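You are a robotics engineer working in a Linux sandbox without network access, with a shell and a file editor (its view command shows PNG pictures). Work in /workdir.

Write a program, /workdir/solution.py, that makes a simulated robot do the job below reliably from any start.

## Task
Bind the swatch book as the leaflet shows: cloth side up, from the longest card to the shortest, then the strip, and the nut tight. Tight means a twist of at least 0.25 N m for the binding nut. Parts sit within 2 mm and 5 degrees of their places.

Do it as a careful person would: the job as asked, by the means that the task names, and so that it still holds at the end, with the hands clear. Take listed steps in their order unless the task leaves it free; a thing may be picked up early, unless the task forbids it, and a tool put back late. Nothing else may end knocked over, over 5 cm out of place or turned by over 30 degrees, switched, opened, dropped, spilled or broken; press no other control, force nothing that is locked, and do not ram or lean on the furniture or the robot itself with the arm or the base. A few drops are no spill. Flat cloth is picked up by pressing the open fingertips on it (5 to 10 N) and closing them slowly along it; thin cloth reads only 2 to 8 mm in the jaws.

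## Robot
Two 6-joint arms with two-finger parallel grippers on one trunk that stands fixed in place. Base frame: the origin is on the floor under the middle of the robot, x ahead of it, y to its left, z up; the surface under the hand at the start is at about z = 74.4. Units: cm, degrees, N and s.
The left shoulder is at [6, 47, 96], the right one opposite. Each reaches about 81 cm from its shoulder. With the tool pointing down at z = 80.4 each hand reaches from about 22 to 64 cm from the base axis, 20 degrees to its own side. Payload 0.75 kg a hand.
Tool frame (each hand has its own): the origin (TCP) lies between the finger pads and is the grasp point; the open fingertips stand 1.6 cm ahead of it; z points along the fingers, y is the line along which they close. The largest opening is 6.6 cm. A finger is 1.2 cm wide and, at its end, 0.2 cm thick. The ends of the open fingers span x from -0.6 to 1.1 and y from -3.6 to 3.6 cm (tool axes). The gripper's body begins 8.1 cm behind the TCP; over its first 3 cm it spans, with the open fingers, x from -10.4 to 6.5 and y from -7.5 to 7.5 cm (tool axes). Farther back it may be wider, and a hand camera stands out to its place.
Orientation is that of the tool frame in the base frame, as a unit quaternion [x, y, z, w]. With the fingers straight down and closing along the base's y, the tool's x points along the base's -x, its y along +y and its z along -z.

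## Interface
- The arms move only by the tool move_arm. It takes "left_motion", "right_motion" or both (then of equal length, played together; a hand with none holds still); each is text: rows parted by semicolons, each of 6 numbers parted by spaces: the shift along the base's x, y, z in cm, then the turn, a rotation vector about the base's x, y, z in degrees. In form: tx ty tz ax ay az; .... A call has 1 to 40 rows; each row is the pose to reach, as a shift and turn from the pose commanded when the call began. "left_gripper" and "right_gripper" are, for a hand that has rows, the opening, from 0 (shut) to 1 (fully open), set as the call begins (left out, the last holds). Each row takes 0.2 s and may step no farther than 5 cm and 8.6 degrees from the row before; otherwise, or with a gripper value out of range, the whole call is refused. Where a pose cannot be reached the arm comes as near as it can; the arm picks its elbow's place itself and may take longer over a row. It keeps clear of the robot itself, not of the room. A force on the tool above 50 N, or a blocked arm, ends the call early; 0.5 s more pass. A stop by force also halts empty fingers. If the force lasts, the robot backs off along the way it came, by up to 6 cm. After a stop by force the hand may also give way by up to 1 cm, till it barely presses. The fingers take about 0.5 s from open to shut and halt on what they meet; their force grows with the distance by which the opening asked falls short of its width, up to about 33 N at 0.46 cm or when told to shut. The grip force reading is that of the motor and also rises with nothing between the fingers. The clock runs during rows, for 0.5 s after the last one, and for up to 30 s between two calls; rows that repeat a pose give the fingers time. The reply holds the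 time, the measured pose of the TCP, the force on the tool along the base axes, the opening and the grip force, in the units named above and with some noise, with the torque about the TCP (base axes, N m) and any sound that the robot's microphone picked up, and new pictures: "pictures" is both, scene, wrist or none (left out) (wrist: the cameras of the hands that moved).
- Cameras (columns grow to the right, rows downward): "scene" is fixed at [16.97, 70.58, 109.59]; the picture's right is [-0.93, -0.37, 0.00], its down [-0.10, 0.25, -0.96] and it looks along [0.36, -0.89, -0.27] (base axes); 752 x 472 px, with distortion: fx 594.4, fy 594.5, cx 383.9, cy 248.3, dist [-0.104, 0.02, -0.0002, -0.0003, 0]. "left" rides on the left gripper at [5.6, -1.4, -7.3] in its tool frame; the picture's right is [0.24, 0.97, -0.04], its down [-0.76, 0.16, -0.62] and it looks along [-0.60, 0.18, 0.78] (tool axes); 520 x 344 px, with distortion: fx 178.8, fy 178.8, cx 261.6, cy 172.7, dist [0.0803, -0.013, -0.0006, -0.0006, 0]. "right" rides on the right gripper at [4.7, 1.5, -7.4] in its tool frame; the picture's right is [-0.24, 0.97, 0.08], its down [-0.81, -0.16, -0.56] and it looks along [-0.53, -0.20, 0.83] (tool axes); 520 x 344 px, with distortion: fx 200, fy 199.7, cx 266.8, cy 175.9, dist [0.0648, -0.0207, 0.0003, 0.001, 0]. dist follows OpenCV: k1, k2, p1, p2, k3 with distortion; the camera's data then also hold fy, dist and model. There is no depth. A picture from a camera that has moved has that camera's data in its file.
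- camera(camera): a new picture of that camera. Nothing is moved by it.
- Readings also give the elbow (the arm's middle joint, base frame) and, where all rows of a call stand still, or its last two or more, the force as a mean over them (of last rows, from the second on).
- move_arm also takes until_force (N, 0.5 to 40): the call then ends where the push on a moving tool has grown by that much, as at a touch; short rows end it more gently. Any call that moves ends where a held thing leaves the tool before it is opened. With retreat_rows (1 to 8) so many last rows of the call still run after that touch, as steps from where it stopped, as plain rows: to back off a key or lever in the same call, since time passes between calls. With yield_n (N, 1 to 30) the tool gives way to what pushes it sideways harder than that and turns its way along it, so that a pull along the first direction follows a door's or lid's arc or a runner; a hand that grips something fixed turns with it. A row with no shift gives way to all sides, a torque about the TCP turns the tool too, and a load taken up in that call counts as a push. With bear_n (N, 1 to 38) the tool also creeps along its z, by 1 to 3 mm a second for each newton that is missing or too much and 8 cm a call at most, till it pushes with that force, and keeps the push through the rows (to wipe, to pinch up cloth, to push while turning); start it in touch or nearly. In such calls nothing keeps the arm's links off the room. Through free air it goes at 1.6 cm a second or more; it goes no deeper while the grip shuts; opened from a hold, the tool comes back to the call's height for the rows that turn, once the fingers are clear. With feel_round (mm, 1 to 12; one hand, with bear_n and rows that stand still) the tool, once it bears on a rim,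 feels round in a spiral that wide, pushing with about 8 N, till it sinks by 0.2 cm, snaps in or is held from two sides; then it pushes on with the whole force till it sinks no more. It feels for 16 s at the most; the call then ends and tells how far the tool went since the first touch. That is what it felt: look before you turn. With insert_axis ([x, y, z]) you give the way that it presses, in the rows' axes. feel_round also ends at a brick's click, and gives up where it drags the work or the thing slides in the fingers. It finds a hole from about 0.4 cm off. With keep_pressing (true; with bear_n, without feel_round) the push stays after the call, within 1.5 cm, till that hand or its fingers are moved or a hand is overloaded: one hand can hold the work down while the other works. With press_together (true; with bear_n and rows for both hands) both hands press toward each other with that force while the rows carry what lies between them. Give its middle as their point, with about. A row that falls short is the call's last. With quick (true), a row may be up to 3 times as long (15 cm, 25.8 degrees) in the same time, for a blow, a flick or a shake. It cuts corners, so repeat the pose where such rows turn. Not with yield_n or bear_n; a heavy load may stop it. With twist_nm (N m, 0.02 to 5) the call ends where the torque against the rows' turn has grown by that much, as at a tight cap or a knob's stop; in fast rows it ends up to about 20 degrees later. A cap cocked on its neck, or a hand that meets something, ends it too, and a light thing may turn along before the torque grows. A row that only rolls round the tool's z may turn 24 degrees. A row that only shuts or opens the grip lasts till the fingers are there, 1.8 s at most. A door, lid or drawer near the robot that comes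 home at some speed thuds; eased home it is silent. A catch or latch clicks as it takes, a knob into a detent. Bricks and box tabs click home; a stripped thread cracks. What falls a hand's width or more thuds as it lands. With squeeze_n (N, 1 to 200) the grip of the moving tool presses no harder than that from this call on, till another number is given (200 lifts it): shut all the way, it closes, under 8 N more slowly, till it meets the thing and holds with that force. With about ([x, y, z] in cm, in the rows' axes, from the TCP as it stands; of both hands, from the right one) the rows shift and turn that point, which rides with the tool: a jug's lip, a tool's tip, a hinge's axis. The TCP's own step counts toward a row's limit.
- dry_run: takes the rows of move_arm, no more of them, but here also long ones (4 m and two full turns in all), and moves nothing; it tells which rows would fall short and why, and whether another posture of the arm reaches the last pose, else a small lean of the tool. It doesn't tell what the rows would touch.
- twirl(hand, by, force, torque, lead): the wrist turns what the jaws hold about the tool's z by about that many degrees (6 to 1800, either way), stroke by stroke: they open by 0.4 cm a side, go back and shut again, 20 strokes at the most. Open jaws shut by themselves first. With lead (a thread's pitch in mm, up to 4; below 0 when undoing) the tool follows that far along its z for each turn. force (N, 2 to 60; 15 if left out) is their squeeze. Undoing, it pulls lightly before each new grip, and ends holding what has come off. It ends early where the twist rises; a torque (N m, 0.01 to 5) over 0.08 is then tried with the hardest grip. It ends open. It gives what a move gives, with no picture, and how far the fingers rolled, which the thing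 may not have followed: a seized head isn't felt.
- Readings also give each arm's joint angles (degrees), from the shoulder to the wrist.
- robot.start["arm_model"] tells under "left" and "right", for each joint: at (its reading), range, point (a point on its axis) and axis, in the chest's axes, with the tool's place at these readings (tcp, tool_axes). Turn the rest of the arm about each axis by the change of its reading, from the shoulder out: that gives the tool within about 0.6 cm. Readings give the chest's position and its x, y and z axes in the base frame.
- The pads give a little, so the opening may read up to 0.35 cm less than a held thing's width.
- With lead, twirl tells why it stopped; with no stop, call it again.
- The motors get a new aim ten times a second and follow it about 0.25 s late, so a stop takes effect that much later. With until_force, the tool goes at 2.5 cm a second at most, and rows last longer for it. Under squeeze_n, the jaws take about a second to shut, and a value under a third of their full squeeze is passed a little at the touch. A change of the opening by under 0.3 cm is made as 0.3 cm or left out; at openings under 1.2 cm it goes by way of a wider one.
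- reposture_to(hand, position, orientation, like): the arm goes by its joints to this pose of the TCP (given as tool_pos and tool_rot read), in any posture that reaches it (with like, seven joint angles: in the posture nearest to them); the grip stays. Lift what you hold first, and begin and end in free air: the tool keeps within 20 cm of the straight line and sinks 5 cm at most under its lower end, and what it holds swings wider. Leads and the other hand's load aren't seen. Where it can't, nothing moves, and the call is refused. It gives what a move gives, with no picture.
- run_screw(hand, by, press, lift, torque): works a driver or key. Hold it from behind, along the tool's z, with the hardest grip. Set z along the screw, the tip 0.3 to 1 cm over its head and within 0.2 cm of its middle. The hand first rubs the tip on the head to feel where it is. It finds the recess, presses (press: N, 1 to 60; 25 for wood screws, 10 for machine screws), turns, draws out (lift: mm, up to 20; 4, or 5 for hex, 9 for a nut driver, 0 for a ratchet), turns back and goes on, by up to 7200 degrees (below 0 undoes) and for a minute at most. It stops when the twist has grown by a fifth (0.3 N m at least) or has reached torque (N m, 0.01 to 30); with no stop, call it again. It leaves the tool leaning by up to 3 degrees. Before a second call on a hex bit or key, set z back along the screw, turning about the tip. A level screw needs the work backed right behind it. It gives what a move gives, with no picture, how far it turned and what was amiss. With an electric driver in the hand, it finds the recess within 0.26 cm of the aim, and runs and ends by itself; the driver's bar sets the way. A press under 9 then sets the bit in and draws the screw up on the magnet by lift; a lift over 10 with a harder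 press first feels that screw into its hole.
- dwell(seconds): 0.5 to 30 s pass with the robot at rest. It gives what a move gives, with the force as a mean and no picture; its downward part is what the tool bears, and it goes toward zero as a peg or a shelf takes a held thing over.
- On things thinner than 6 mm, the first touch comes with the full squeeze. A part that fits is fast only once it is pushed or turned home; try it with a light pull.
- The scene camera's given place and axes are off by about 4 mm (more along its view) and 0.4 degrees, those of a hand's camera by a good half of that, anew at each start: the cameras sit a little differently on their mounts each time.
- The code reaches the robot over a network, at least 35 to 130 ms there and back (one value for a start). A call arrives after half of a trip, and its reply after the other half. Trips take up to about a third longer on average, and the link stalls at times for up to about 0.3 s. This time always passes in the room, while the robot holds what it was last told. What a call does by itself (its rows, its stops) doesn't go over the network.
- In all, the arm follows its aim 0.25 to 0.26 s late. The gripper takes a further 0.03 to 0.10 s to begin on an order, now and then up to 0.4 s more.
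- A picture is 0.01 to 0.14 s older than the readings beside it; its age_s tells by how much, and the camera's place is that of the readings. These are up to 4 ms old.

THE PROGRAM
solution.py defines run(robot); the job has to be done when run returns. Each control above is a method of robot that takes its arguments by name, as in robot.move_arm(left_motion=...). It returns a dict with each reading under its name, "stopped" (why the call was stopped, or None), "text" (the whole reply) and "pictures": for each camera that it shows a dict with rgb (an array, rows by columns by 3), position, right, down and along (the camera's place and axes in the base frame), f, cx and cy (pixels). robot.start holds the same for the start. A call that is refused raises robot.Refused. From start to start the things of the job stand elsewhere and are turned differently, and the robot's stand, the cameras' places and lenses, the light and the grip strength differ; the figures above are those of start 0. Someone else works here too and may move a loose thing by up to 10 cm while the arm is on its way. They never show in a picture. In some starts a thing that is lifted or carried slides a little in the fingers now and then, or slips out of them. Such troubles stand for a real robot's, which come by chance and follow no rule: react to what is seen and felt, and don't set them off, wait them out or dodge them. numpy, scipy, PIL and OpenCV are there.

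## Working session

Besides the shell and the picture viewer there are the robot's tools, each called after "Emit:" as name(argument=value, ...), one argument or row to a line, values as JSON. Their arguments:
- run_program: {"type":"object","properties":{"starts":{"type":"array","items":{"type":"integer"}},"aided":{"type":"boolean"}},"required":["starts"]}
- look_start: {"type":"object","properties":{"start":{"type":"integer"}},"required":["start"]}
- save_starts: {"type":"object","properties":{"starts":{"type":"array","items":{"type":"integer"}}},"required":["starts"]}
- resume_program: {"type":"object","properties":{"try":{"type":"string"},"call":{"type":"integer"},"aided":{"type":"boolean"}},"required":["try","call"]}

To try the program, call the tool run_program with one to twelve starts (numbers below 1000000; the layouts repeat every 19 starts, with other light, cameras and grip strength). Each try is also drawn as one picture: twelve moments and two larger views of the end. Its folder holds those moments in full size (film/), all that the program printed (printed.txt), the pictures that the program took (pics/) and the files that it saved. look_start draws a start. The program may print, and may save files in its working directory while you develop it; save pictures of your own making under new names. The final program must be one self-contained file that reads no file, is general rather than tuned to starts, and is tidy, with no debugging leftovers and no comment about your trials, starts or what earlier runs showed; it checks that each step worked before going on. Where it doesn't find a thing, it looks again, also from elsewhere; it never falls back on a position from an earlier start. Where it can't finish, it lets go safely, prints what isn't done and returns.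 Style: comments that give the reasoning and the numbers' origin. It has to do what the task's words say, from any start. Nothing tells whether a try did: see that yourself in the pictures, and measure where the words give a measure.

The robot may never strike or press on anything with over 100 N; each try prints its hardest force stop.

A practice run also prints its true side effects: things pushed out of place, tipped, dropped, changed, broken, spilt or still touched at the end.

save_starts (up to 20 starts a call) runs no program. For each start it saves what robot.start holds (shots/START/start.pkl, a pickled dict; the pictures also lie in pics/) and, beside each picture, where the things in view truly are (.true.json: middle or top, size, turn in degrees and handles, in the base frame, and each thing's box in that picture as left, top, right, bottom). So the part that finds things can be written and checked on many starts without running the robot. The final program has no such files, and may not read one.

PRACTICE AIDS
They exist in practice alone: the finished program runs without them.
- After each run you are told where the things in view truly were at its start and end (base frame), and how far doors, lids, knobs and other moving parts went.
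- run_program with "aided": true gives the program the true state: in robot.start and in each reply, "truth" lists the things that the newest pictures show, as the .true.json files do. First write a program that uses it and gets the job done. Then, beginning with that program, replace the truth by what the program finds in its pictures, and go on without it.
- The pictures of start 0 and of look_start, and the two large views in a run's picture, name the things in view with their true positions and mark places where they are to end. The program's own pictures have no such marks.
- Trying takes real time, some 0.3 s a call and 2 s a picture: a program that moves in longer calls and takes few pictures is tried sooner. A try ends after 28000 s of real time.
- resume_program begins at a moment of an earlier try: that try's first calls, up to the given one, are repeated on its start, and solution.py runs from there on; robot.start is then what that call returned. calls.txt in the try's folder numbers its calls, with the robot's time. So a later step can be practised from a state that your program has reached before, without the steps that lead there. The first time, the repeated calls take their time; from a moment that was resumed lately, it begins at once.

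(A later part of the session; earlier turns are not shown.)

View /workdir/v/a.png

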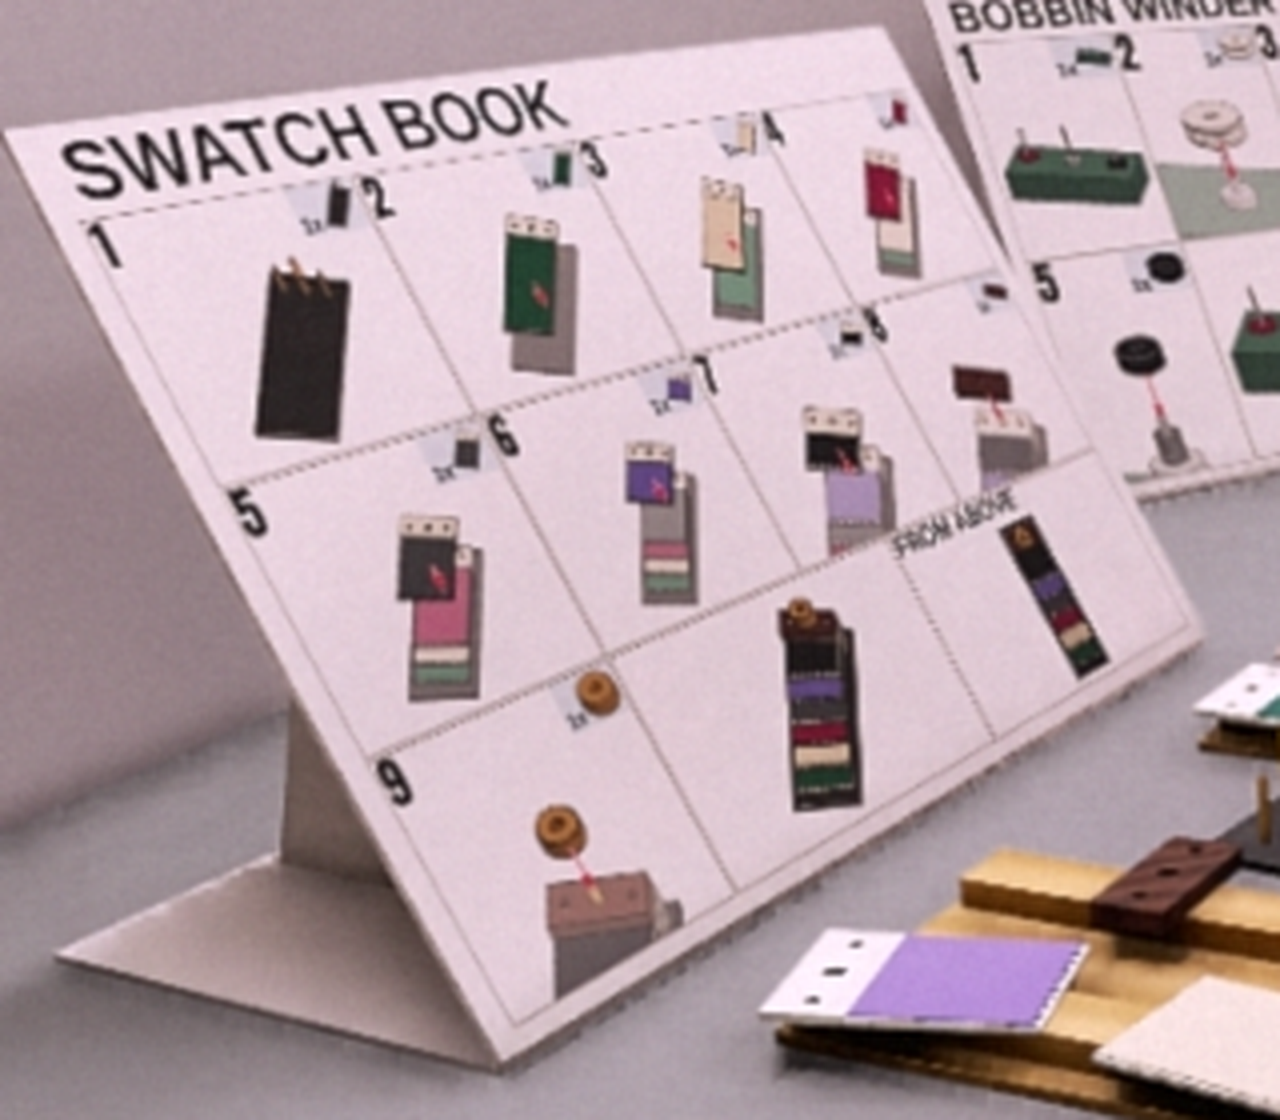

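View /workdir/v/b.png

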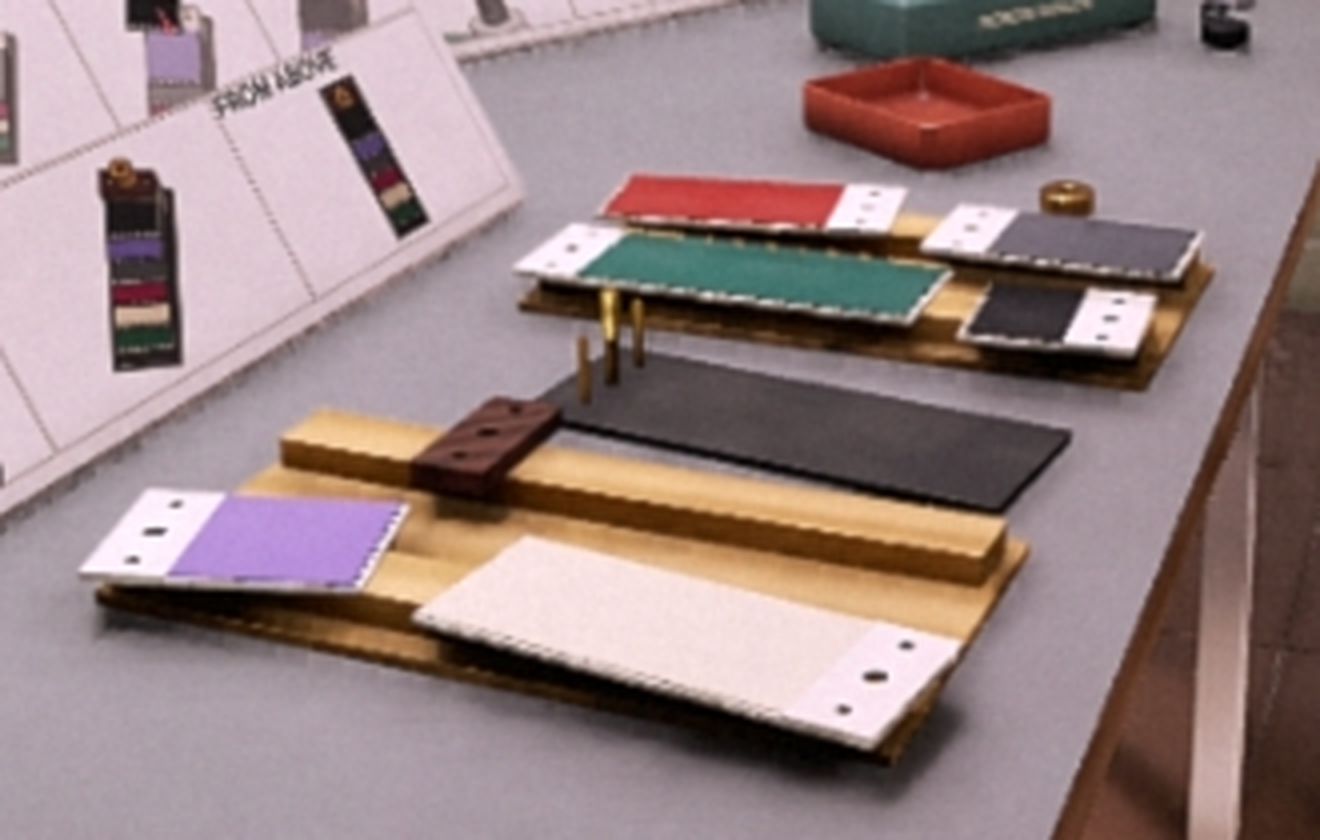

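```bash
cd /workdir && python3 -c "
from PIL import Image
for k,rng in enumerate([range(1,7),range(7,13),range(13,19)]):
    W=Image.new('RGB',(752*2,472*3))
    for i,s in enumerate(rng):
        W.paste(Image.open(f'shots/{s}/pics/000_scene.png'),((i%2)*752,(i//2)*472))
    W.save(f'v/sc{k}.png')
"
python3 -c "
import json,pickle
for s in range(19):
    th={}
    for c in ['scene','left','right']:
        for t in json.load(open(f'shots/{s}/pics/000_{c}.true.json'))['things']:
            th[(t['name'],tuple(t['centre']))]=t
    d=pickle.load(open(f'shots/{s}/start.pkl','rb'))
    print('=== ',s,d['left_tool_pos'],d['right_tool_pos'],'scene',d['pictures']['scene']['position'],[ (p['f'],p['rgb'].shape) for p in d['pictures'].values()])
    for (n,c),t in th.items():
        if any(w in n for w in ['swatch','binding','rest']): print('   ',n.ljust(22),c,t['size'],t['yaw'],t['tilt'],t['foot_top_z'])
"
```

```text
===  0 [27.85, 7.76, 105.55] [36.22, -20.77, 103.38] scene [ 16.97  70.58 109.59] [(594.4, (472, 752, 3)), (200.0, (344, 520, 3)), (178.8, (344, 520, 3))]
    swatch book back       (48.1, -1.4, 76.6) [7.0, 19.0, 4.3] -94.0 0 [74.4, 78.7]
    green satin swatch     (55.0, -11.3, 76.3) [5.8, 17.0, 0.3] -87.0 0 [76.1, 76.4]
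    cream cotton swatch    (43.7, 16.6, 76.3) [5.8, 15.0, 0.3] 85.0 0 [76.1, 76.4]
    red satin swatch       (57.8, -19.5, 76.3) [5.8, 12.9, 0.3] 102.0 0 [76.1, 76.4]
    grey wool swatch       (43.6, -19.8, 76.3) [5.8, 10.8, 0.3] -87.0 0 [76.1, 76.4]
    purple lining swatch   (58.8, 16.5, 76.3) [5.8, 8.8, 0.3] -73.0 0 [76.1, 76.4]
    black crepe swatch     (41.1, -11.3, 76.3) [5.8, 6.7, 0.3] 97.0 0 [76.1, 76.4]
    binding strip          (55.3, 7.7, 76.5) [5.8, 2.7, 0.8] -88.0 0 [76.1, 76.9]
    binding nut            (45.9, -27.9, 75.1) [2.6, 2.6, 1.4] -15.0 0 [74.4, 75.8]
    card rest              (50.6, -15.6, 75.3) [13.6, 26.2, 1.7] -87.0 0 [74.4, 76.1]
    card rest              (50.0, 11.9, 75.3) [13.6, 26.2, 1.7] -88.0 0 [74.4, 76.1]
===  1 [37.79, 17.65, 98.4] [32.91, -12.73, 101.22] scene [ 20.24 -82.16 109.5 ] [(577.0, (472, 752, 3)), (203.7, (344, 520, 3)), (201.0, (344, 520, 3))]
    swatch book back       (37.5, -3.2, 75.7) [6.7, 18.0, 4.1] 109.0 0 [73.6, 77.7]
    green satin swatch     (49.1, 22.1, 75.5) [5.5, 16.1, 0.3] 98.0 0 [75.3, 75.6]
    cream cotton swatch    (39.9, -18.1, 75.5) [5.5, 14.2, 0.3] 98.0 0 [75.3, 75.6]
    red satin swatch       (51.3, 14.2, 75.5) [5.5, 12.2, 0.3] 98.0 0 [75.3, 75.6]
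    grey wool swatch       (35.5, 13.6, 75.5) [5.5, 10.3, 0.3] 79.0 0 [75.3, 75.6]
    purple lining swatch   (55.0, -16.1, 75.5) [5.5, 8.3, 0.3] 103.0 0 [75.3, 75.6]
    black crepe swatch     (33.3, 22.1, 75.5) [5.5, 6.4, 0.3] 76.0 0 [75.3, 75.6]
    binding strip          (51.5, -25.6, 75.7) [5.5, 2.5, 0.8] -118.0 0 [75.3, 76.1]
    binding nut            (46.0, -21.3, 74.8) [2.4, 2.4, 1.4] 179.0 0 [74.1, 75.5]
    card rest              (43.8, 17.8, 74.5) [13.3, 28.3, 1.7] -89.0 0 [73.6, 75.3]
    card rest              (47.0, -21.5, 74.5) [13.3, 28.3, 1.7] -82.0 0 [73.6, 75.3]
===  2 [35.09, 22.71, 104.38] [34.09, -8.6, 102.47] scene [ 26.76  86.22 126.62] [(587.1, (472, 752, 3)), (181.7, (344, 520, 3)), (191.8, (344, 520, 3))]
    swatch book back       (47.7, 6.1, 75.8) [6.7, 18.0, 4.1] -104.0 0 [73.8, 77.9]
    green satin swatch     (47.1, 30.4, 75.6) [5.5, 16.2, 0.3] 86.0 0 [75.5, 75.8]
    cream cotton swatch    (34.3, -0.5, 75.6) [5.5, 14.2, 0.3] -118.0 0 [75.5, 75.8]
    red satin swatch       (48.5, 21.4, 75.6) [5.5, 12.2, 0.3] -94.0 0 [75.5, 75.8]
    grey wool swatch       (33.6, 22.6, 75.6) [5.5, 10.3, 0.3] -91.0 0 [75.5, 75.8]
    purple lining swatch   (48.6, -5.8, 75.6) [5.5, 8.3, 0.3] 53.0 0 [75.5, 75.8]
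    black crepe swatch     (32.5, 31.9, 75.6) [5.5, 6.4, 0.3] 94.0 0 [75.5, 75.8]
    binding strip          (39.7, -11.6, 75.9) [5.5, 2.5, 0.8] 0.0 0 [75.5, 76.3]
    binding nut            (52.0, -18.3, 74.5) [2.4, 2.4, 1.4] 145.0 0 [73.8, 75.2]
    card rest              (38.4, -7.3, 74.6) [14.6, 27.8, 1.7] -110.0 0 [73.8, 75.5]
    card rest              (41.6, 26.6, 74.6) [14.6, 27.8, 1.7] -94.0 0 [73.8, 75.5]
===  3 [43.5, 27.24, 99.56] [39.87, -11.92, 96.71] scene [ 13.62  80.11 114.46] [(606.4, (472, 752, 3)), (201.3, (344, 520, 3)), (190.0, (344, 520, 3))]
    swatch book back       (51.6, 4.0, 75.2) [7.1, 19.1, 4.3] -92.0 0 [73.0, 77.4]
    green satin swatch     (57.8, 23.4, 74.8) [5.8, 17.2, 0.3] -114.0 0 [74.6, 74.9]
    cream cotton swatch    (40.3, -10.6, 74.8) [5.8, 15.1, 0.3] 79.0 0 [74.6, 74.9]
    red satin swatch       (58.0, 14.0, 74.8) [5.8, 13.0, 0.3] -112.0 0 [74.6, 74.9]
    grey wool swatch       (43.3, 17.5, 74.8) [5.8, 10.9, 0.3] 88.0 0 [74.6, 74.9]
    purple lining swatch   (56.4, -11.9, 74.8) [5.8, 8.8, 0.3] -90.0 0 [74.6, 74.9]
    black crepe swatch     (43.5, 26.6, 74.8) [5.8, 6.8, 0.3] 84.0 0 [74.6, 74.9]
    binding strip          (50.2, -20.7, 75.0) [5.8, 2.7, 0.8] 81.0 0 [74.6, 75.5]
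    binding nut            (36.6, -18.5, 75.4) [2.6, 2.6, 1.5] 123.0 0 [74.6, 76.1]
    card rest              (46.5, -15.5, 73.8) [14.6, 27.9, 1.6] -96.0 0 [73.0, 74.6]
    card rest              (51.9, 20.2, 73.8) [14.6, 27.9, 1.6] -104.0 0 [73.0, 74.6]
===  4 [28.94, 0.85, 107.05] [35.18, -30.55, 101.88] scene [  7.35  93.   113.71] [(571.2, (472, 752, 3)), (179.4, (344, 520, 3)), (192.6, (344, 520, 3))]
    swatch book back       (46.1, -11.9, 76.0) [6.5, 17.5, 4.0] -108.0 0 [74.0, 78.0]
    green satin swatch     (59.6, 2.5, 75.8) [5.3, 15.7, 0.3] 73.0 0 [75.7, 76.0]
    cream cotton swatch    (40.0, -20.3, 75.8) [5.3, 13.8, 0.3] -107.0 0 [75.7, 76.0]
    red satin swatch       (58.9, -7.4, 75.8) [5.3, 11.9, 0.3] -108.0 0 [75.7, 76.0]
    grey wool swatch       (44.2, -2.5, 75.8) [5.3, 10.0, 0.3] -109.0 0 [75.7, 76.0]
    purple lining swatch   (55.5, -23.9, 75.8) [5.3, 8.1, 0.3] 85.0 0 [75.7, 76.0]
    black crepe swatch     (44.9, 7.0, 75.8) [5.3, 6.2, 0.3] 64.0 0 [75.7, 76.0]
    binding strip          (51.9, -31.3, 76.1) [5.3, 2.5, 0.8] 173.0 0 [75.7, 76.5]
    binding nut            (42.4, -41.7, 74.7) [2.4, 2.4, 1.3] 174.0 0 [74.0, 75.3]
    card rest              (45.5, -26.3, 74.8) [14.0, 28.8, 1.7] -104.0 0 [74.0, 75.7]
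    card rest              (53.5, -0.5, 74.8) [14.0, 28.8, 1.7] -108.0 0 [74.0, 75.7]
===  5 [28.58, 4.04, 104.05] [43.87, -26.0, 99.9] scene [ 46.33  74.6  123.49] [(587.5, (472, 752, 3)), (171.2, (344, 520, 3)), (170.0, (344, 520, 3))]
    swatch book back       (43.4, -12.8, 76.7) [7.2, 19.6, 4.4] -75.0 0 [74.5, 78.9]
    green satin swatch     (55.2, 8.8, 76.2) [6.0, 17.6, 0.3] 57.0 0 [76.0, 76.3]
    cream cotton swatch    (41.6, -25.0, 76.2) [6.0, 15.4, 0.3] -104.0 0 [76.0, 76.3]
    red satin swatch       (50.9, 0.5, 76.2) [6.0, 13.3, 0.3] -127.0 0 [76.0, 76.3]
    grey wool swatch       (39.8, 10.1, 76.2) [6.0, 11.2, 0.3] -138.0 0 [76.0, 76.3]
    purple lining swatch   (57.0, -26.4, 76.2) [6.0, 9.1, 0.3] 94.0 0 [76.0, 76.3]
    black crepe swatch     (43.4, 18.8, 76.2) [6.0, 6.9, 0.3] -138.0 0 [76.0, 76.3]
    binding strip          (52.2, -34.2, 76.4) [6.0, 2.8, 0.9] -152.0 0 [76.0, 76.9]
    binding nut            (30.2, -24.0, 75.2) [2.7, 2.7, 1.5] -13.0 0 [74.5, 76.0]
    card rest              (48.0, -30.0, 75.2) [13.3, 28.3, 1.5] -96.0 0 [74.5, 76.0]
    card rest              (48.6, 8.7, 75.2) [13.3, 28.3, 1.5] -130.0 0 [74.5, 76.0]
===  6 [26.79, 10.93, 106.61] [37.2, -18.8, 100.58] scene [ -0.27 105.83 110.46] [(594.4, (472, 752, 3)), (173.9, (344, 520, 3)), (192.2, (344, 520, 3))]
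    swatch book back       (47.3, -3.1, 75.2) [7.2, 19.5, 4.4] -67.0 0 [73.0, 77.4]
    green satin swatch     (51.9, 19.0, 74.7) [5.9, 17.5, 0.3] 93.0 0 [74.5, 74.8]
    cream cotton swatch    (39.5, -20.4, 74.7) [5.9, 15.4, 0.3] 89.0 0 [74.5, 74.8]
    red satin swatch       (53.0, 9.5, 74.7) [5.9, 13.3, 0.3] 99.0 0 [74.5, 74.8]
    grey wool swatch       (39.2, 8.9, 74.7) [5.9, 11.1, 0.3] 102.0 0 [74.5, 74.8]
    purple lining swatch   (54.5, -19.8, 74.7) [5.9, 9.0, 0.3] -81.0 0 [74.5, 74.8]
    black crepe swatch     (37.4, 19.0, 74.7) [5.9, 6.9, 0.3] 81.0 0 [74.5, 74.8]
    binding strip          (52.3, -28.4, 74.9) [5.9, 2.8, 0.8] -124.0 0 [74.5, 75.4]
    binding nut            (57.4, -27.8, 75.3) [2.7, 2.7, 1.5] -36.0 0 [74.5, 76.0]
    card rest              (46.2, -24.6, 73.8) [14.7, 26.7, 1.5] -87.0 0 [73.0, 74.5]
    card rest              (46.7, 14.0, 73.8) [14.7, 26.7, 1.5] -90.0 0 [73.0, 74.5]
===  7 [26.97, 10.57, 106.72] [31.51, -16.1, 106.47] scene [  8.1  -80.2  110.13] [(577.0, (472, 752, 3)), (191.9, (344, 520, 3)), (171.5, (344, 520, 3))]
    swatch book back       (48.2, -7.9, 75.6) [7.0, 18.8, 4.3] -88.0 0 [73.5, 77.8]
    green satin swatch     (55.9, 17.0, 75.2) [5.7, 16.9, 0.3] -79.0 0 [75.1, 75.4]
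    cream cotton swatch    (44.5, -23.2, 75.2) [5.7, 14.8, 0.3] -89.0 0 [75.1, 75.4]
    red satin swatch       (58.8, 8.1, 75.2) [5.7, 12.8, 0.3] -84.0 0 [75.1, 75.4]
    grey wool swatch       (44.3, 6.3, 75.2) [5.7, 10.7, 0.3] -90.0 0 [75.1, 75.4]
    purple lining swatch   (59.5, -22.2, 75.2) [5.7, 8.7, 0.3] 101.0 0 [75.1, 75.4]
    black crepe swatch     (41.6, 15.4, 75.2) [5.7, 6.7, 0.3] 94.0 0 [75.1, 75.4]
    binding strip          (56.7, -31.8, 75.5) [5.7, 2.7, 0.8] -87.0 0 [75.1, 75.9]
    binding nut            (32.3, -0.2, 74.2) [2.6, 2.6, 1.4] -177.0 0 [73.5, 74.9]
    card rest              (51.1, -27.3, 74.3) [14.9, 27.4, 1.6] -87.0 0 [73.5, 75.1]
    card rest              (51.6, 12.1, 74.3) [14.9, 27.4, 1.6] -84.0 0 [73.5, 75.1]
===  8 [36.99, 19.39, 99.83] [33.62, -10.28, 97.51] scene [ 27.47 -71.89 118.04] [(594.4, (472, 752, 3)), (170.9, (344, 520, 3)), (171.4, (344, 520, 3))]
    swatch book back       (45.9, 4.9, 77.0) [6.5, 17.7, 4.0] -95.0 0 [75.0, 79.0]
    green satin swatch     (47.3, 29.3, 76.7) [5.4, 15.8, 0.3] -61.0 0 [76.6, 76.9]
    cream cotton swatch    (39.8, -10.6, 76.7) [5.4, 13.9, 0.3] -69.0 0 [76.6, 76.9]
    red satin swatch       (51.9, 20.8, 76.7) [5.4, 12.0, 0.3] -76.0 0 [76.6, 76.9]
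    grey wool swatch       (38.7, 15.8, 76.7) [5.4, 10.1, 0.3] 116.0 0 [76.6, 76.9]
    purple lining swatch   (53.4, -4.0, 76.7) [5.4, 8.2, 0.3] 107.0 0 [76.6, 76.9]
    black crepe swatch     (33.3, 23.8, 76.7) [5.4, 6.2, 0.3] -85.0 0 [76.6, 76.9]
    binding strip          (55.0, -14.8, 77.0) [5.4, 2.5, 0.8] -128.0 0 [76.6, 77.3]
    binding nut            (38.4, -17.1, 76.1) [2.4, 2.4, 1.3] -94.0 0 [75.5, 76.8]
    card rest              (44.2, 23.0, 75.8) [14.5, 27.1, 1.6] -70.0 0 [75.0, 76.6]
    card rest              (47.3, -12.0, 75.8) [14.5, 27.1, 1.6] -68.0 0 [75.0, 76.6]
===  9 [32.62, 13.67, 103.55] [33.32, -11.63, 101.88] scene [ 26.2  -67.48 123.91] [(578.5, (472, 752, 3)), (188.0, (344, 520, 3)), (184.9, (344, 520, 3))]
    swatch book back       (34.8, 7.9, 76.8) [6.3, 17.1, 3.9] -80.0 0 [74.9, 78.8]
    green satin swatch     (30.2, -11.6, 76.6) [5.2, 15.3, 0.3] 77.0 0 [76.4, 76.7]
    cream cotton swatch    (42.4, 19.5, 76.6) [5.2, 13.5, 0.3] -95.0 0 [76.4, 76.7]
    red satin swatch       (29.4, -2.8, 76.6) [5.2, 11.6, 0.3] -110.0 0 [76.4, 76.7]
    grey wool swatch       (44.3, -5.5, 76.6) [5.2, 9.7, 0.3] -104.0 0 [76.4, 76.7]
    purple lining swatch   (26.8, 18.8, 76.6) [5.2, 7.9, 0.3] 98.0 0 [76.4, 76.7]
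    black crepe swatch     (44.8, -14.3, 76.6) [5.2, 6.0, 0.3] 88.0 0 [76.4, 76.7]
    binding strip          (29.7, 28.4, 76.8) [5.2, 2.4, 0.7] -97.0 0 [76.4, 77.2]
    binding nut            (24.3, -21.3, 75.5) [2.3, 2.3, 1.3] 96.0 0 [74.9, 76.2]
    card rest              (35.9, -8.3, 75.7) [13.1, 28.7, 1.5] 78.0 0 [74.9, 76.4]
    card rest              (35.6, 23.6, 75.7) [13.1, 28.7, 1.5] 93.0 0 [74.9, 76.4]
===  10 [36.51, 20.35, 98.24] [37.55, -18.11, 100.07] scene [  9.16 -63.5  122.06] [(600.4, (472, 752, 3)), (187.8, (344, 520, 3)), (172.0, (344, 520, 3))]
    swatch book back       (45.5, 7.2, 76.2) [6.7, 18.1, 4.1] -82.0 0 [74.1, 78.2]
    green satin swatch     (56.3, -7.8, 76.0) [5.5, 16.3, 0.3] -110.0 0 [75.8, 76.1]
    cream cotton swatch    (44.0, 25.7, 76.0) [5.5, 14.3, 0.3] -80.0 0 [75.8, 76.1]
    red satin swatch       (55.1, -17.4, 76.0) [5.5, 12.3, 0.3] 69.0 0 [75.8, 76.1]
    grey wool swatch       (41.5, -12.4, 76.0) [5.5, 10.4, 0.3] -104.0 0 [75.8, 76.1]
    purple lining swatch   (58.5, 27.0, 76.0) [5.5, 8.4, 0.3] -84.0 0 [75.8, 76.1]
    black crepe swatch     (42.6, -3.0, 76.0) [5.5, 6.4, 0.3] -104.0 0 [75.8, 76.1]
    binding strip          (57.2, 17.2, 76.2) [5.5, 2.6, 0.8] -154.0 0 [75.8, 76.6]
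    binding nut            (34.3, -14.8, 74.8) [2.5, 2.5, 1.4] 38.0 0 [74.1, 75.5]
    card rest              (50.7, 21.2, 75.0) [14.9, 26.7, 1.7] -84.0 0 [74.1, 75.8]
    card rest              (50.3, -10.5, 75.0) [14.9, 26.7, 1.7] -109.0 0 [74.1, 75.8]
===  11 [35.06, 3.65, 102.92] [34.44, -23.74, 104.06] scene [ 25.02  74.11 110.82] [(600.4, (472, 752, 3)), (193.8, (344, 520, 3)), (204.8, (344, 520, 3))]
    swatch book back       (38.1, -6.6, 75.2) [7.1, 19.3, 4.4] -101.0 0 [73.0, 77.4]
    green satin swatch     (38.0, 14.8, 74.8) [5.9, 17.3, 0.3] 97.0 0 [74.7, 75.0]
    cream cotton swatch    (27.3, -23.5, 74.8) [5.9, 15.2, 0.3] 89.0 0 [74.7, 75.0]
    red satin swatch       (39.4, 4.8, 74.8) [5.9, 13.1, 0.3] 95.0 0 [74.7, 75.0]
    grey wool swatch       (25.6, 4.7, 74.8) [5.9, 11.0, 0.3] 94.0 0 [74.7, 75.0]
    purple lining swatch   (41.6, -27.3, 74.8) [5.9, 8.9, 0.3] 67.0 0 [74.7, 75.0]
    black crepe swatch     (23.7, 14.8, 74.8) [5.9, 6.8, 0.3] 85.0 0 [74.7, 75.0]
    binding strip          (35.8, -34.9, 75.1) [5.9, 2.7, 0.8] -105.0 0 [74.7, 75.5]
    binding nut            (43.9, -23.6, 73.9) [2.6, 2.6, 1.5] -103.0 16 [72.8, 75.1]
    card rest              (33.0, 9.8, 73.8) [14.5, 26.4, 1.7] -91.0 0 [73.0, 74.7]
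    card rest              (32.0, -29.0, 73.8) [14.5, 26.4, 1.7] -105.0 0 [73.0, 74.7]
===  12 [34.04, 9.62, 104.0] [37.76, -17.69, 97.81] scene [  9.98  74.92 119.43] [(581.4, (472, 752, 3)), (180.4, (344, 520, 3)), (201.6, (344, 520, 3))]
    swatch book back       (43.1, -0.9, 76.7) [6.6, 17.9, 4.1] -72.0 0 [74.7, 78.8]
    green satin swatch     (44.0, 23.3, 76.5) [5.4, 16.0, 0.3] 93.0 0 [76.3, 76.6]
    cream cotton swatch    (33.9, -18.0, 76.5) [5.4, 14.1, 0.3] 99.0 0 [76.3, 76.6]
    red satin swatch       (47.7, 14.0, 76.5) [5.4, 12.2, 0.3] -79.0 0 [76.3, 76.6]
    grey wool swatch       (32.2, 12.3, 76.5) [5.4, 10.2, 0.3] -77.0 0 [76.3, 76.6]
    purple lining swatch   (49.1, -15.8, 76.5) [5.4, 8.3, 0.3] 100.0 0 [76.3, 76.6]
    black crepe swatch     (29.3, 21.4, 76.5) [5.4, 6.3, 0.3] 87.0 0 [76.3, 76.6]
    binding strip          (46.4, -26.6, 76.7) [5.4, 2.5, 0.8] -74.0 0 [76.3, 77.1]
    binding nut            (37.9, -22.0, 75.9) [2.4, 2.4, 1.4] -126.0 0 [75.2, 76.6]
    card rest              (40.9, -21.8, 75.5) [15.0, 29.1, 1.6] -80.0 0 [74.7, 76.3]
    card rest              (39.6, 18.1, 75.5) [15.0, 29.1, 1.6] -84.0 0 [74.7, 76.3]
===  13 [32.76, 13.19, 100.79] [26.82, -10.77, 106.45] scene [ -5.44 101.41 137.31] [(594.4, (472, 752, 3)), (203.8, (344, 520, 3)), (170.8, (344, 520, 3))]
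    swatch book back       (41.9, -0.2, 76.6) [6.3, 17.1, 3.9] 111.0 0 [74.6, 78.5]
    green satin swatch     (53.2, 24.8, 76.3) [5.2, 15.4, 0.3] 84.0 0 [76.2, 76.5]
    cream cotton swatch    (43.5, -16.0, 76.3) [5.2, 13.5, 0.3] 126.0 0 [76.2, 76.5]
    red satin swatch       (55.2, 14.5, 76.3) [5.2, 11.6, 0.3] 85.0 0 [76.2, 76.5]
    grey wool swatch       (39.0, 15.9, 76.3) [5.2, 9.8, 0.3] 92.0 0 [76.2, 76.5]
    purple lining swatch   (57.3, -7.4, 76.3) [5.2, 7.9, 0.3] 116.0 0 [76.2, 76.5]
    black crepe swatch     (36.8, 25.4, 76.3) [5.2, 6.1, 0.3] 102.0 0 [76.2, 76.5]
    binding strip          (59.2, -17.6, 76.6) [5.2, 2.4, 0.7] -147.0 0 [76.2, 76.9]
    binding nut            (31.4, -16.5, 75.3) [2.3, 2.3, 1.3] -176.0 0 [74.6, 76.0]
    card rest              (47.5, 19.8, 75.4) [15.0, 30.2, 1.5] -94.0 0 [74.6, 76.2]
    card rest              (51.7, -16.4, 75.4) [15.0, 30.2, 1.5] -60.0 0 [74.6, 76.2]
===  14 [28.75, 2.86, 103.69] [37.37, -41.15, 104.83] scene [ 20.84  61.23 126.14] [(568.1, (472, 752, 3)), (180.3, (344, 520, 3)), (166.9, (344, 520, 3))]
    swatch book back       (40.5, -6.1, 76.9) [7.2, 19.4, 4.4] -88.0 0 [74.7, 79.1]
    green satin swatch     (45.8, 4.4, 76.4) [5.9, 17.4, 0.3] 84.0 0 [76.3, 76.6]
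    cream cotton swatch    (35.1, -29.0, 76.4) [5.9, 15.3, 0.3] 97.0 0 [76.3, 76.6]
    red satin swatch       (32.5, -19.2, 76.4) [5.9, 13.2, 0.3] 88.0 0 [76.3, 76.6]
    grey wool swatch       (48.3, -17.9, 76.4) [5.9, 11.1, 0.3] 105.0 0 [76.3, 76.6]
    purple lining swatch   (29.9, 4.3, 76.4) [5.9, 9.0, 0.3] 93.0 0 [76.3, 76.6]
    black crepe swatch     (50.5, -26.9, 76.4) [5.9, 6.9, 0.3] 82.0 0 [76.3, 76.6]
    binding strip          (34.0, 12.3, 76.7) [5.9, 2.7, 0.8] -27.0 0 [76.3, 77.1]
    binding nut            (23.6, -16.2, 75.4) [2.6, 2.6, 1.5] -74.0 0 [74.7, 76.2]
    card rest              (39.3, 8.8, 75.5) [14.8, 29.4, 1.6] 91.0 0 [74.7, 76.3]
    card rest              (40.0, -23.3, 75.5) [14.8, 29.4, 1.6] 96.0 0 [74.7, 76.3]
===  15 [31.04, 17.04, 106.66] [32.41, -14.03, 104.12] scene [  18.   -108.17  111.73] [(571.2, (472, 752, 3)), (201.5, (344, 520, 3)), (184.9, (344, 520, 3))]
    swatch book back       (39.6, 6.4, 75.9) [6.3, 17.2, 3.9] -92.0 0 [74.0, 77.9]
    green satin swatch     (50.7, -3.2, 75.7) [5.2, 15.4, 0.3] -74.0 0 [75.6, 75.8]
    cream cotton swatch    (37.7, 23.8, 75.7) [5.2, 13.5, 0.3] -86.0 0 [75.6, 75.8]
    red satin swatch       (54.1, -11.1, 75.7) [5.2, 11.7, 0.3] -89.0 0 [75.6, 75.8]
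    grey wool swatch       (38.2, -13.7, 75.7) [5.2, 9.8, 0.3] -74.0 0 [75.6, 75.8]
    purple lining swatch   (54.6, 25.6, 75.7) [5.2, 7.9, 0.3] 92.0 0 [75.6, 75.8]
    black crepe swatch     (35.0, -5.7, 75.7) [5.2, 6.1, 0.3] 87.0 0 [75.6, 75.8]
    binding strip          (52.7, 17.6, 75.9) [5.2, 2.4, 0.7] -10.0 0 [75.6, 76.3]
    binding nut            (31.5, -12.2, 75.1) [2.3, 2.3, 1.3] 148.0 0 [74.5, 75.8]
    card rest              (46.0, -8.3, 74.8) [13.3, 30.2, 1.6] -81.0 0 [74.0, 75.6]
    card rest              (45.1, 20.1, 74.8) [13.3, 30.2, 1.6] -82.0 0 [74.0, 75.6]
===  16 [40.04, 20.26, 97.15] [37.77, -17.52, 99.35] scene [ 15.07 -75.4  118.48] [(582.7, (472, 752, 3)), (199.6, (344, 520, 3)), (196.5, (344, 520, 3))]
    swatch book back       (35.9, 1.1, 75.8) [6.4, 17.4, 4.0] -93.0 0 [73.8, 77.8]
    green satin swatch     (44.0, 22.1, 75.6) [5.3, 15.6, 0.3] 74.0 0 [75.5, 75.8]
    cream cotton swatch    (34.7, -11.8, 75.6) [5.3, 13.7, 0.3] 92.0 0 [75.5, 75.8]
    red satin swatch       (42.2, 12.3, 75.6) [5.3, 11.8, 0.3] -110.0 0 [75.5, 75.8]
    grey wool swatch       (28.8, 16.7, 75.6) [5.3, 9.9, 0.3] 82.0 0 [75.5, 75.8]
    purple lining swatch   (48.4, -10.4, 75.6) [5.3, 8.1, 0.3] -83.0 0 [75.5, 75.8]
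    black crepe swatch     (30.0, 25.6, 75.6) [5.3, 6.2, 0.3] -109.0 0 [75.5, 75.8]
    binding strip          (48.3, -19.2, 75.9) [5.3, 2.5, 0.8] 158.0 0 [75.5, 76.2]
    binding nut            (44.7, -26.8, 74.5) [2.4, 2.4, 1.3] -150.0 0 [73.8, 75.2]
    card rest              (37.7, 18.8, 74.7) [14.6, 26.3, 1.7] -107.0 0 [73.8, 75.5]
    card rest              (40.9, -15.9, 74.7) [14.6, 26.3, 1.7] -85.0 0 [73.8, 75.5]
===  17 [32.35, 14.3, 105.56] [32.95, -12.71, 99.81] scene [  7.04 -69.69 112.54] [(600.4, (472, 752, 3)), (171.3, (344, 520, 3)), (183.8, (344, 520, 3))]
    swatch book back       (49.6, 4.2, 76.2) [7.3, 19.7, 4.5] -87.0 0 [73.9, 78.4]
    green satin swatch     (57.1, 24.0, 75.8) [6.0, 17.7, 0.3] -97.0 0 [75.6, 75.9]
    cream cotton swatch    (43.5, -6.4, 75.8) [6.0, 15.5, 0.3] 85.0 0 [75.6, 75.9]
    red satin swatch       (59.4, 15.3, 75.8) [6.0, 13.4, 0.3] 91.0 0 [75.6, 75.9]
    grey wool swatch       (43.5, 15.2, 75.8) [6.0, 11.2, 0.3] 86.0 0 [75.6, 75.9]
    purple lining swatch   (58.2, -9.0, 75.8) [6.0, 9.1, 0.3] 86.0 0 [75.6, 75.9]
    black crepe swatch     (41.4, 24.1, 75.8) [6.0, 7.0, 0.3] 76.0 0 [75.6, 75.9]
    binding strip          (51.4, -17.3, 76.0) [6.0, 2.8, 0.9] -117.0 0 [75.6, 76.5]
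    binding nut            (55.3, -23.6, 74.7) [2.7, 2.7, 1.5] 46.0 0 [73.9, 75.4]
    card rest              (48.9, -11.5, 74.8) [13.6, 28.1, 1.7] -101.0 0 [73.9, 75.6]
    card rest              (51.7, 19.4, 74.8) [13.6, 28.1, 1.7] -89.0 0 [73.9, 75.6]
===  18 [32.34, 14.3, 99.47] [35.38, -22.08, 100.42] scene [ 19.78 -83.59 117.04] [(606.4, (472, 752, 3)), (183.7, (344, 520, 3)), (190.4, (344, 520, 3))]
    swatch book back       (32.5, -0.9, 75.3) [7.2, 19.6, 4.4] 87.0 0 [73.1, 77.5]
    green satin swatch     (48.5, -18.1, 75.0) [6.0, 17.6, 0.3] 86.0 0 [74.8, 75.2]
    cream cotton swatch    (29.3, 20.6, 75.0) [6.0, 15.4, 0.3] 95.0 0 [74.8, 75.2]
    red satin swatch       (50.0, -27.6, 75.0) [6.0, 13.3, 0.3] 81.0 0 [74.8, 75.2]
    grey wool swatch       (34.3, -25.7, 75.0) [6.0, 11.2, 0.3] 80.0 0 [74.8, 75.2]
    purple lining swatch   (45.6, 21.4, 75.0) [6.0, 9.0, 0.3] -92.0 0 [74.8, 75.2]
    black crepe swatch     (32.7, -17.0, 75.0) [6.0, 6.9, 0.3] -103.0 0 [74.8, 75.2]
    binding strip          (43.0, 12.8, 75.3) [6.0, 2.8, 0.9] -84.0 0 [74.8, 75.7]
    binding nut            (51.8, 5.0, 73.9) [2.7, 2.7, 1.5] 95.0 0 [73.1, 74.6]
    card rest              (36.7, 16.5, 74.0) [13.5, 29.9, 1.7] -84.0 0 [73.1, 74.8]
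    card rest              (42.8, -22.2, 74.0) [13.5, 29.9, 1.7] -94.0 0 [73.1, 74.8]
```

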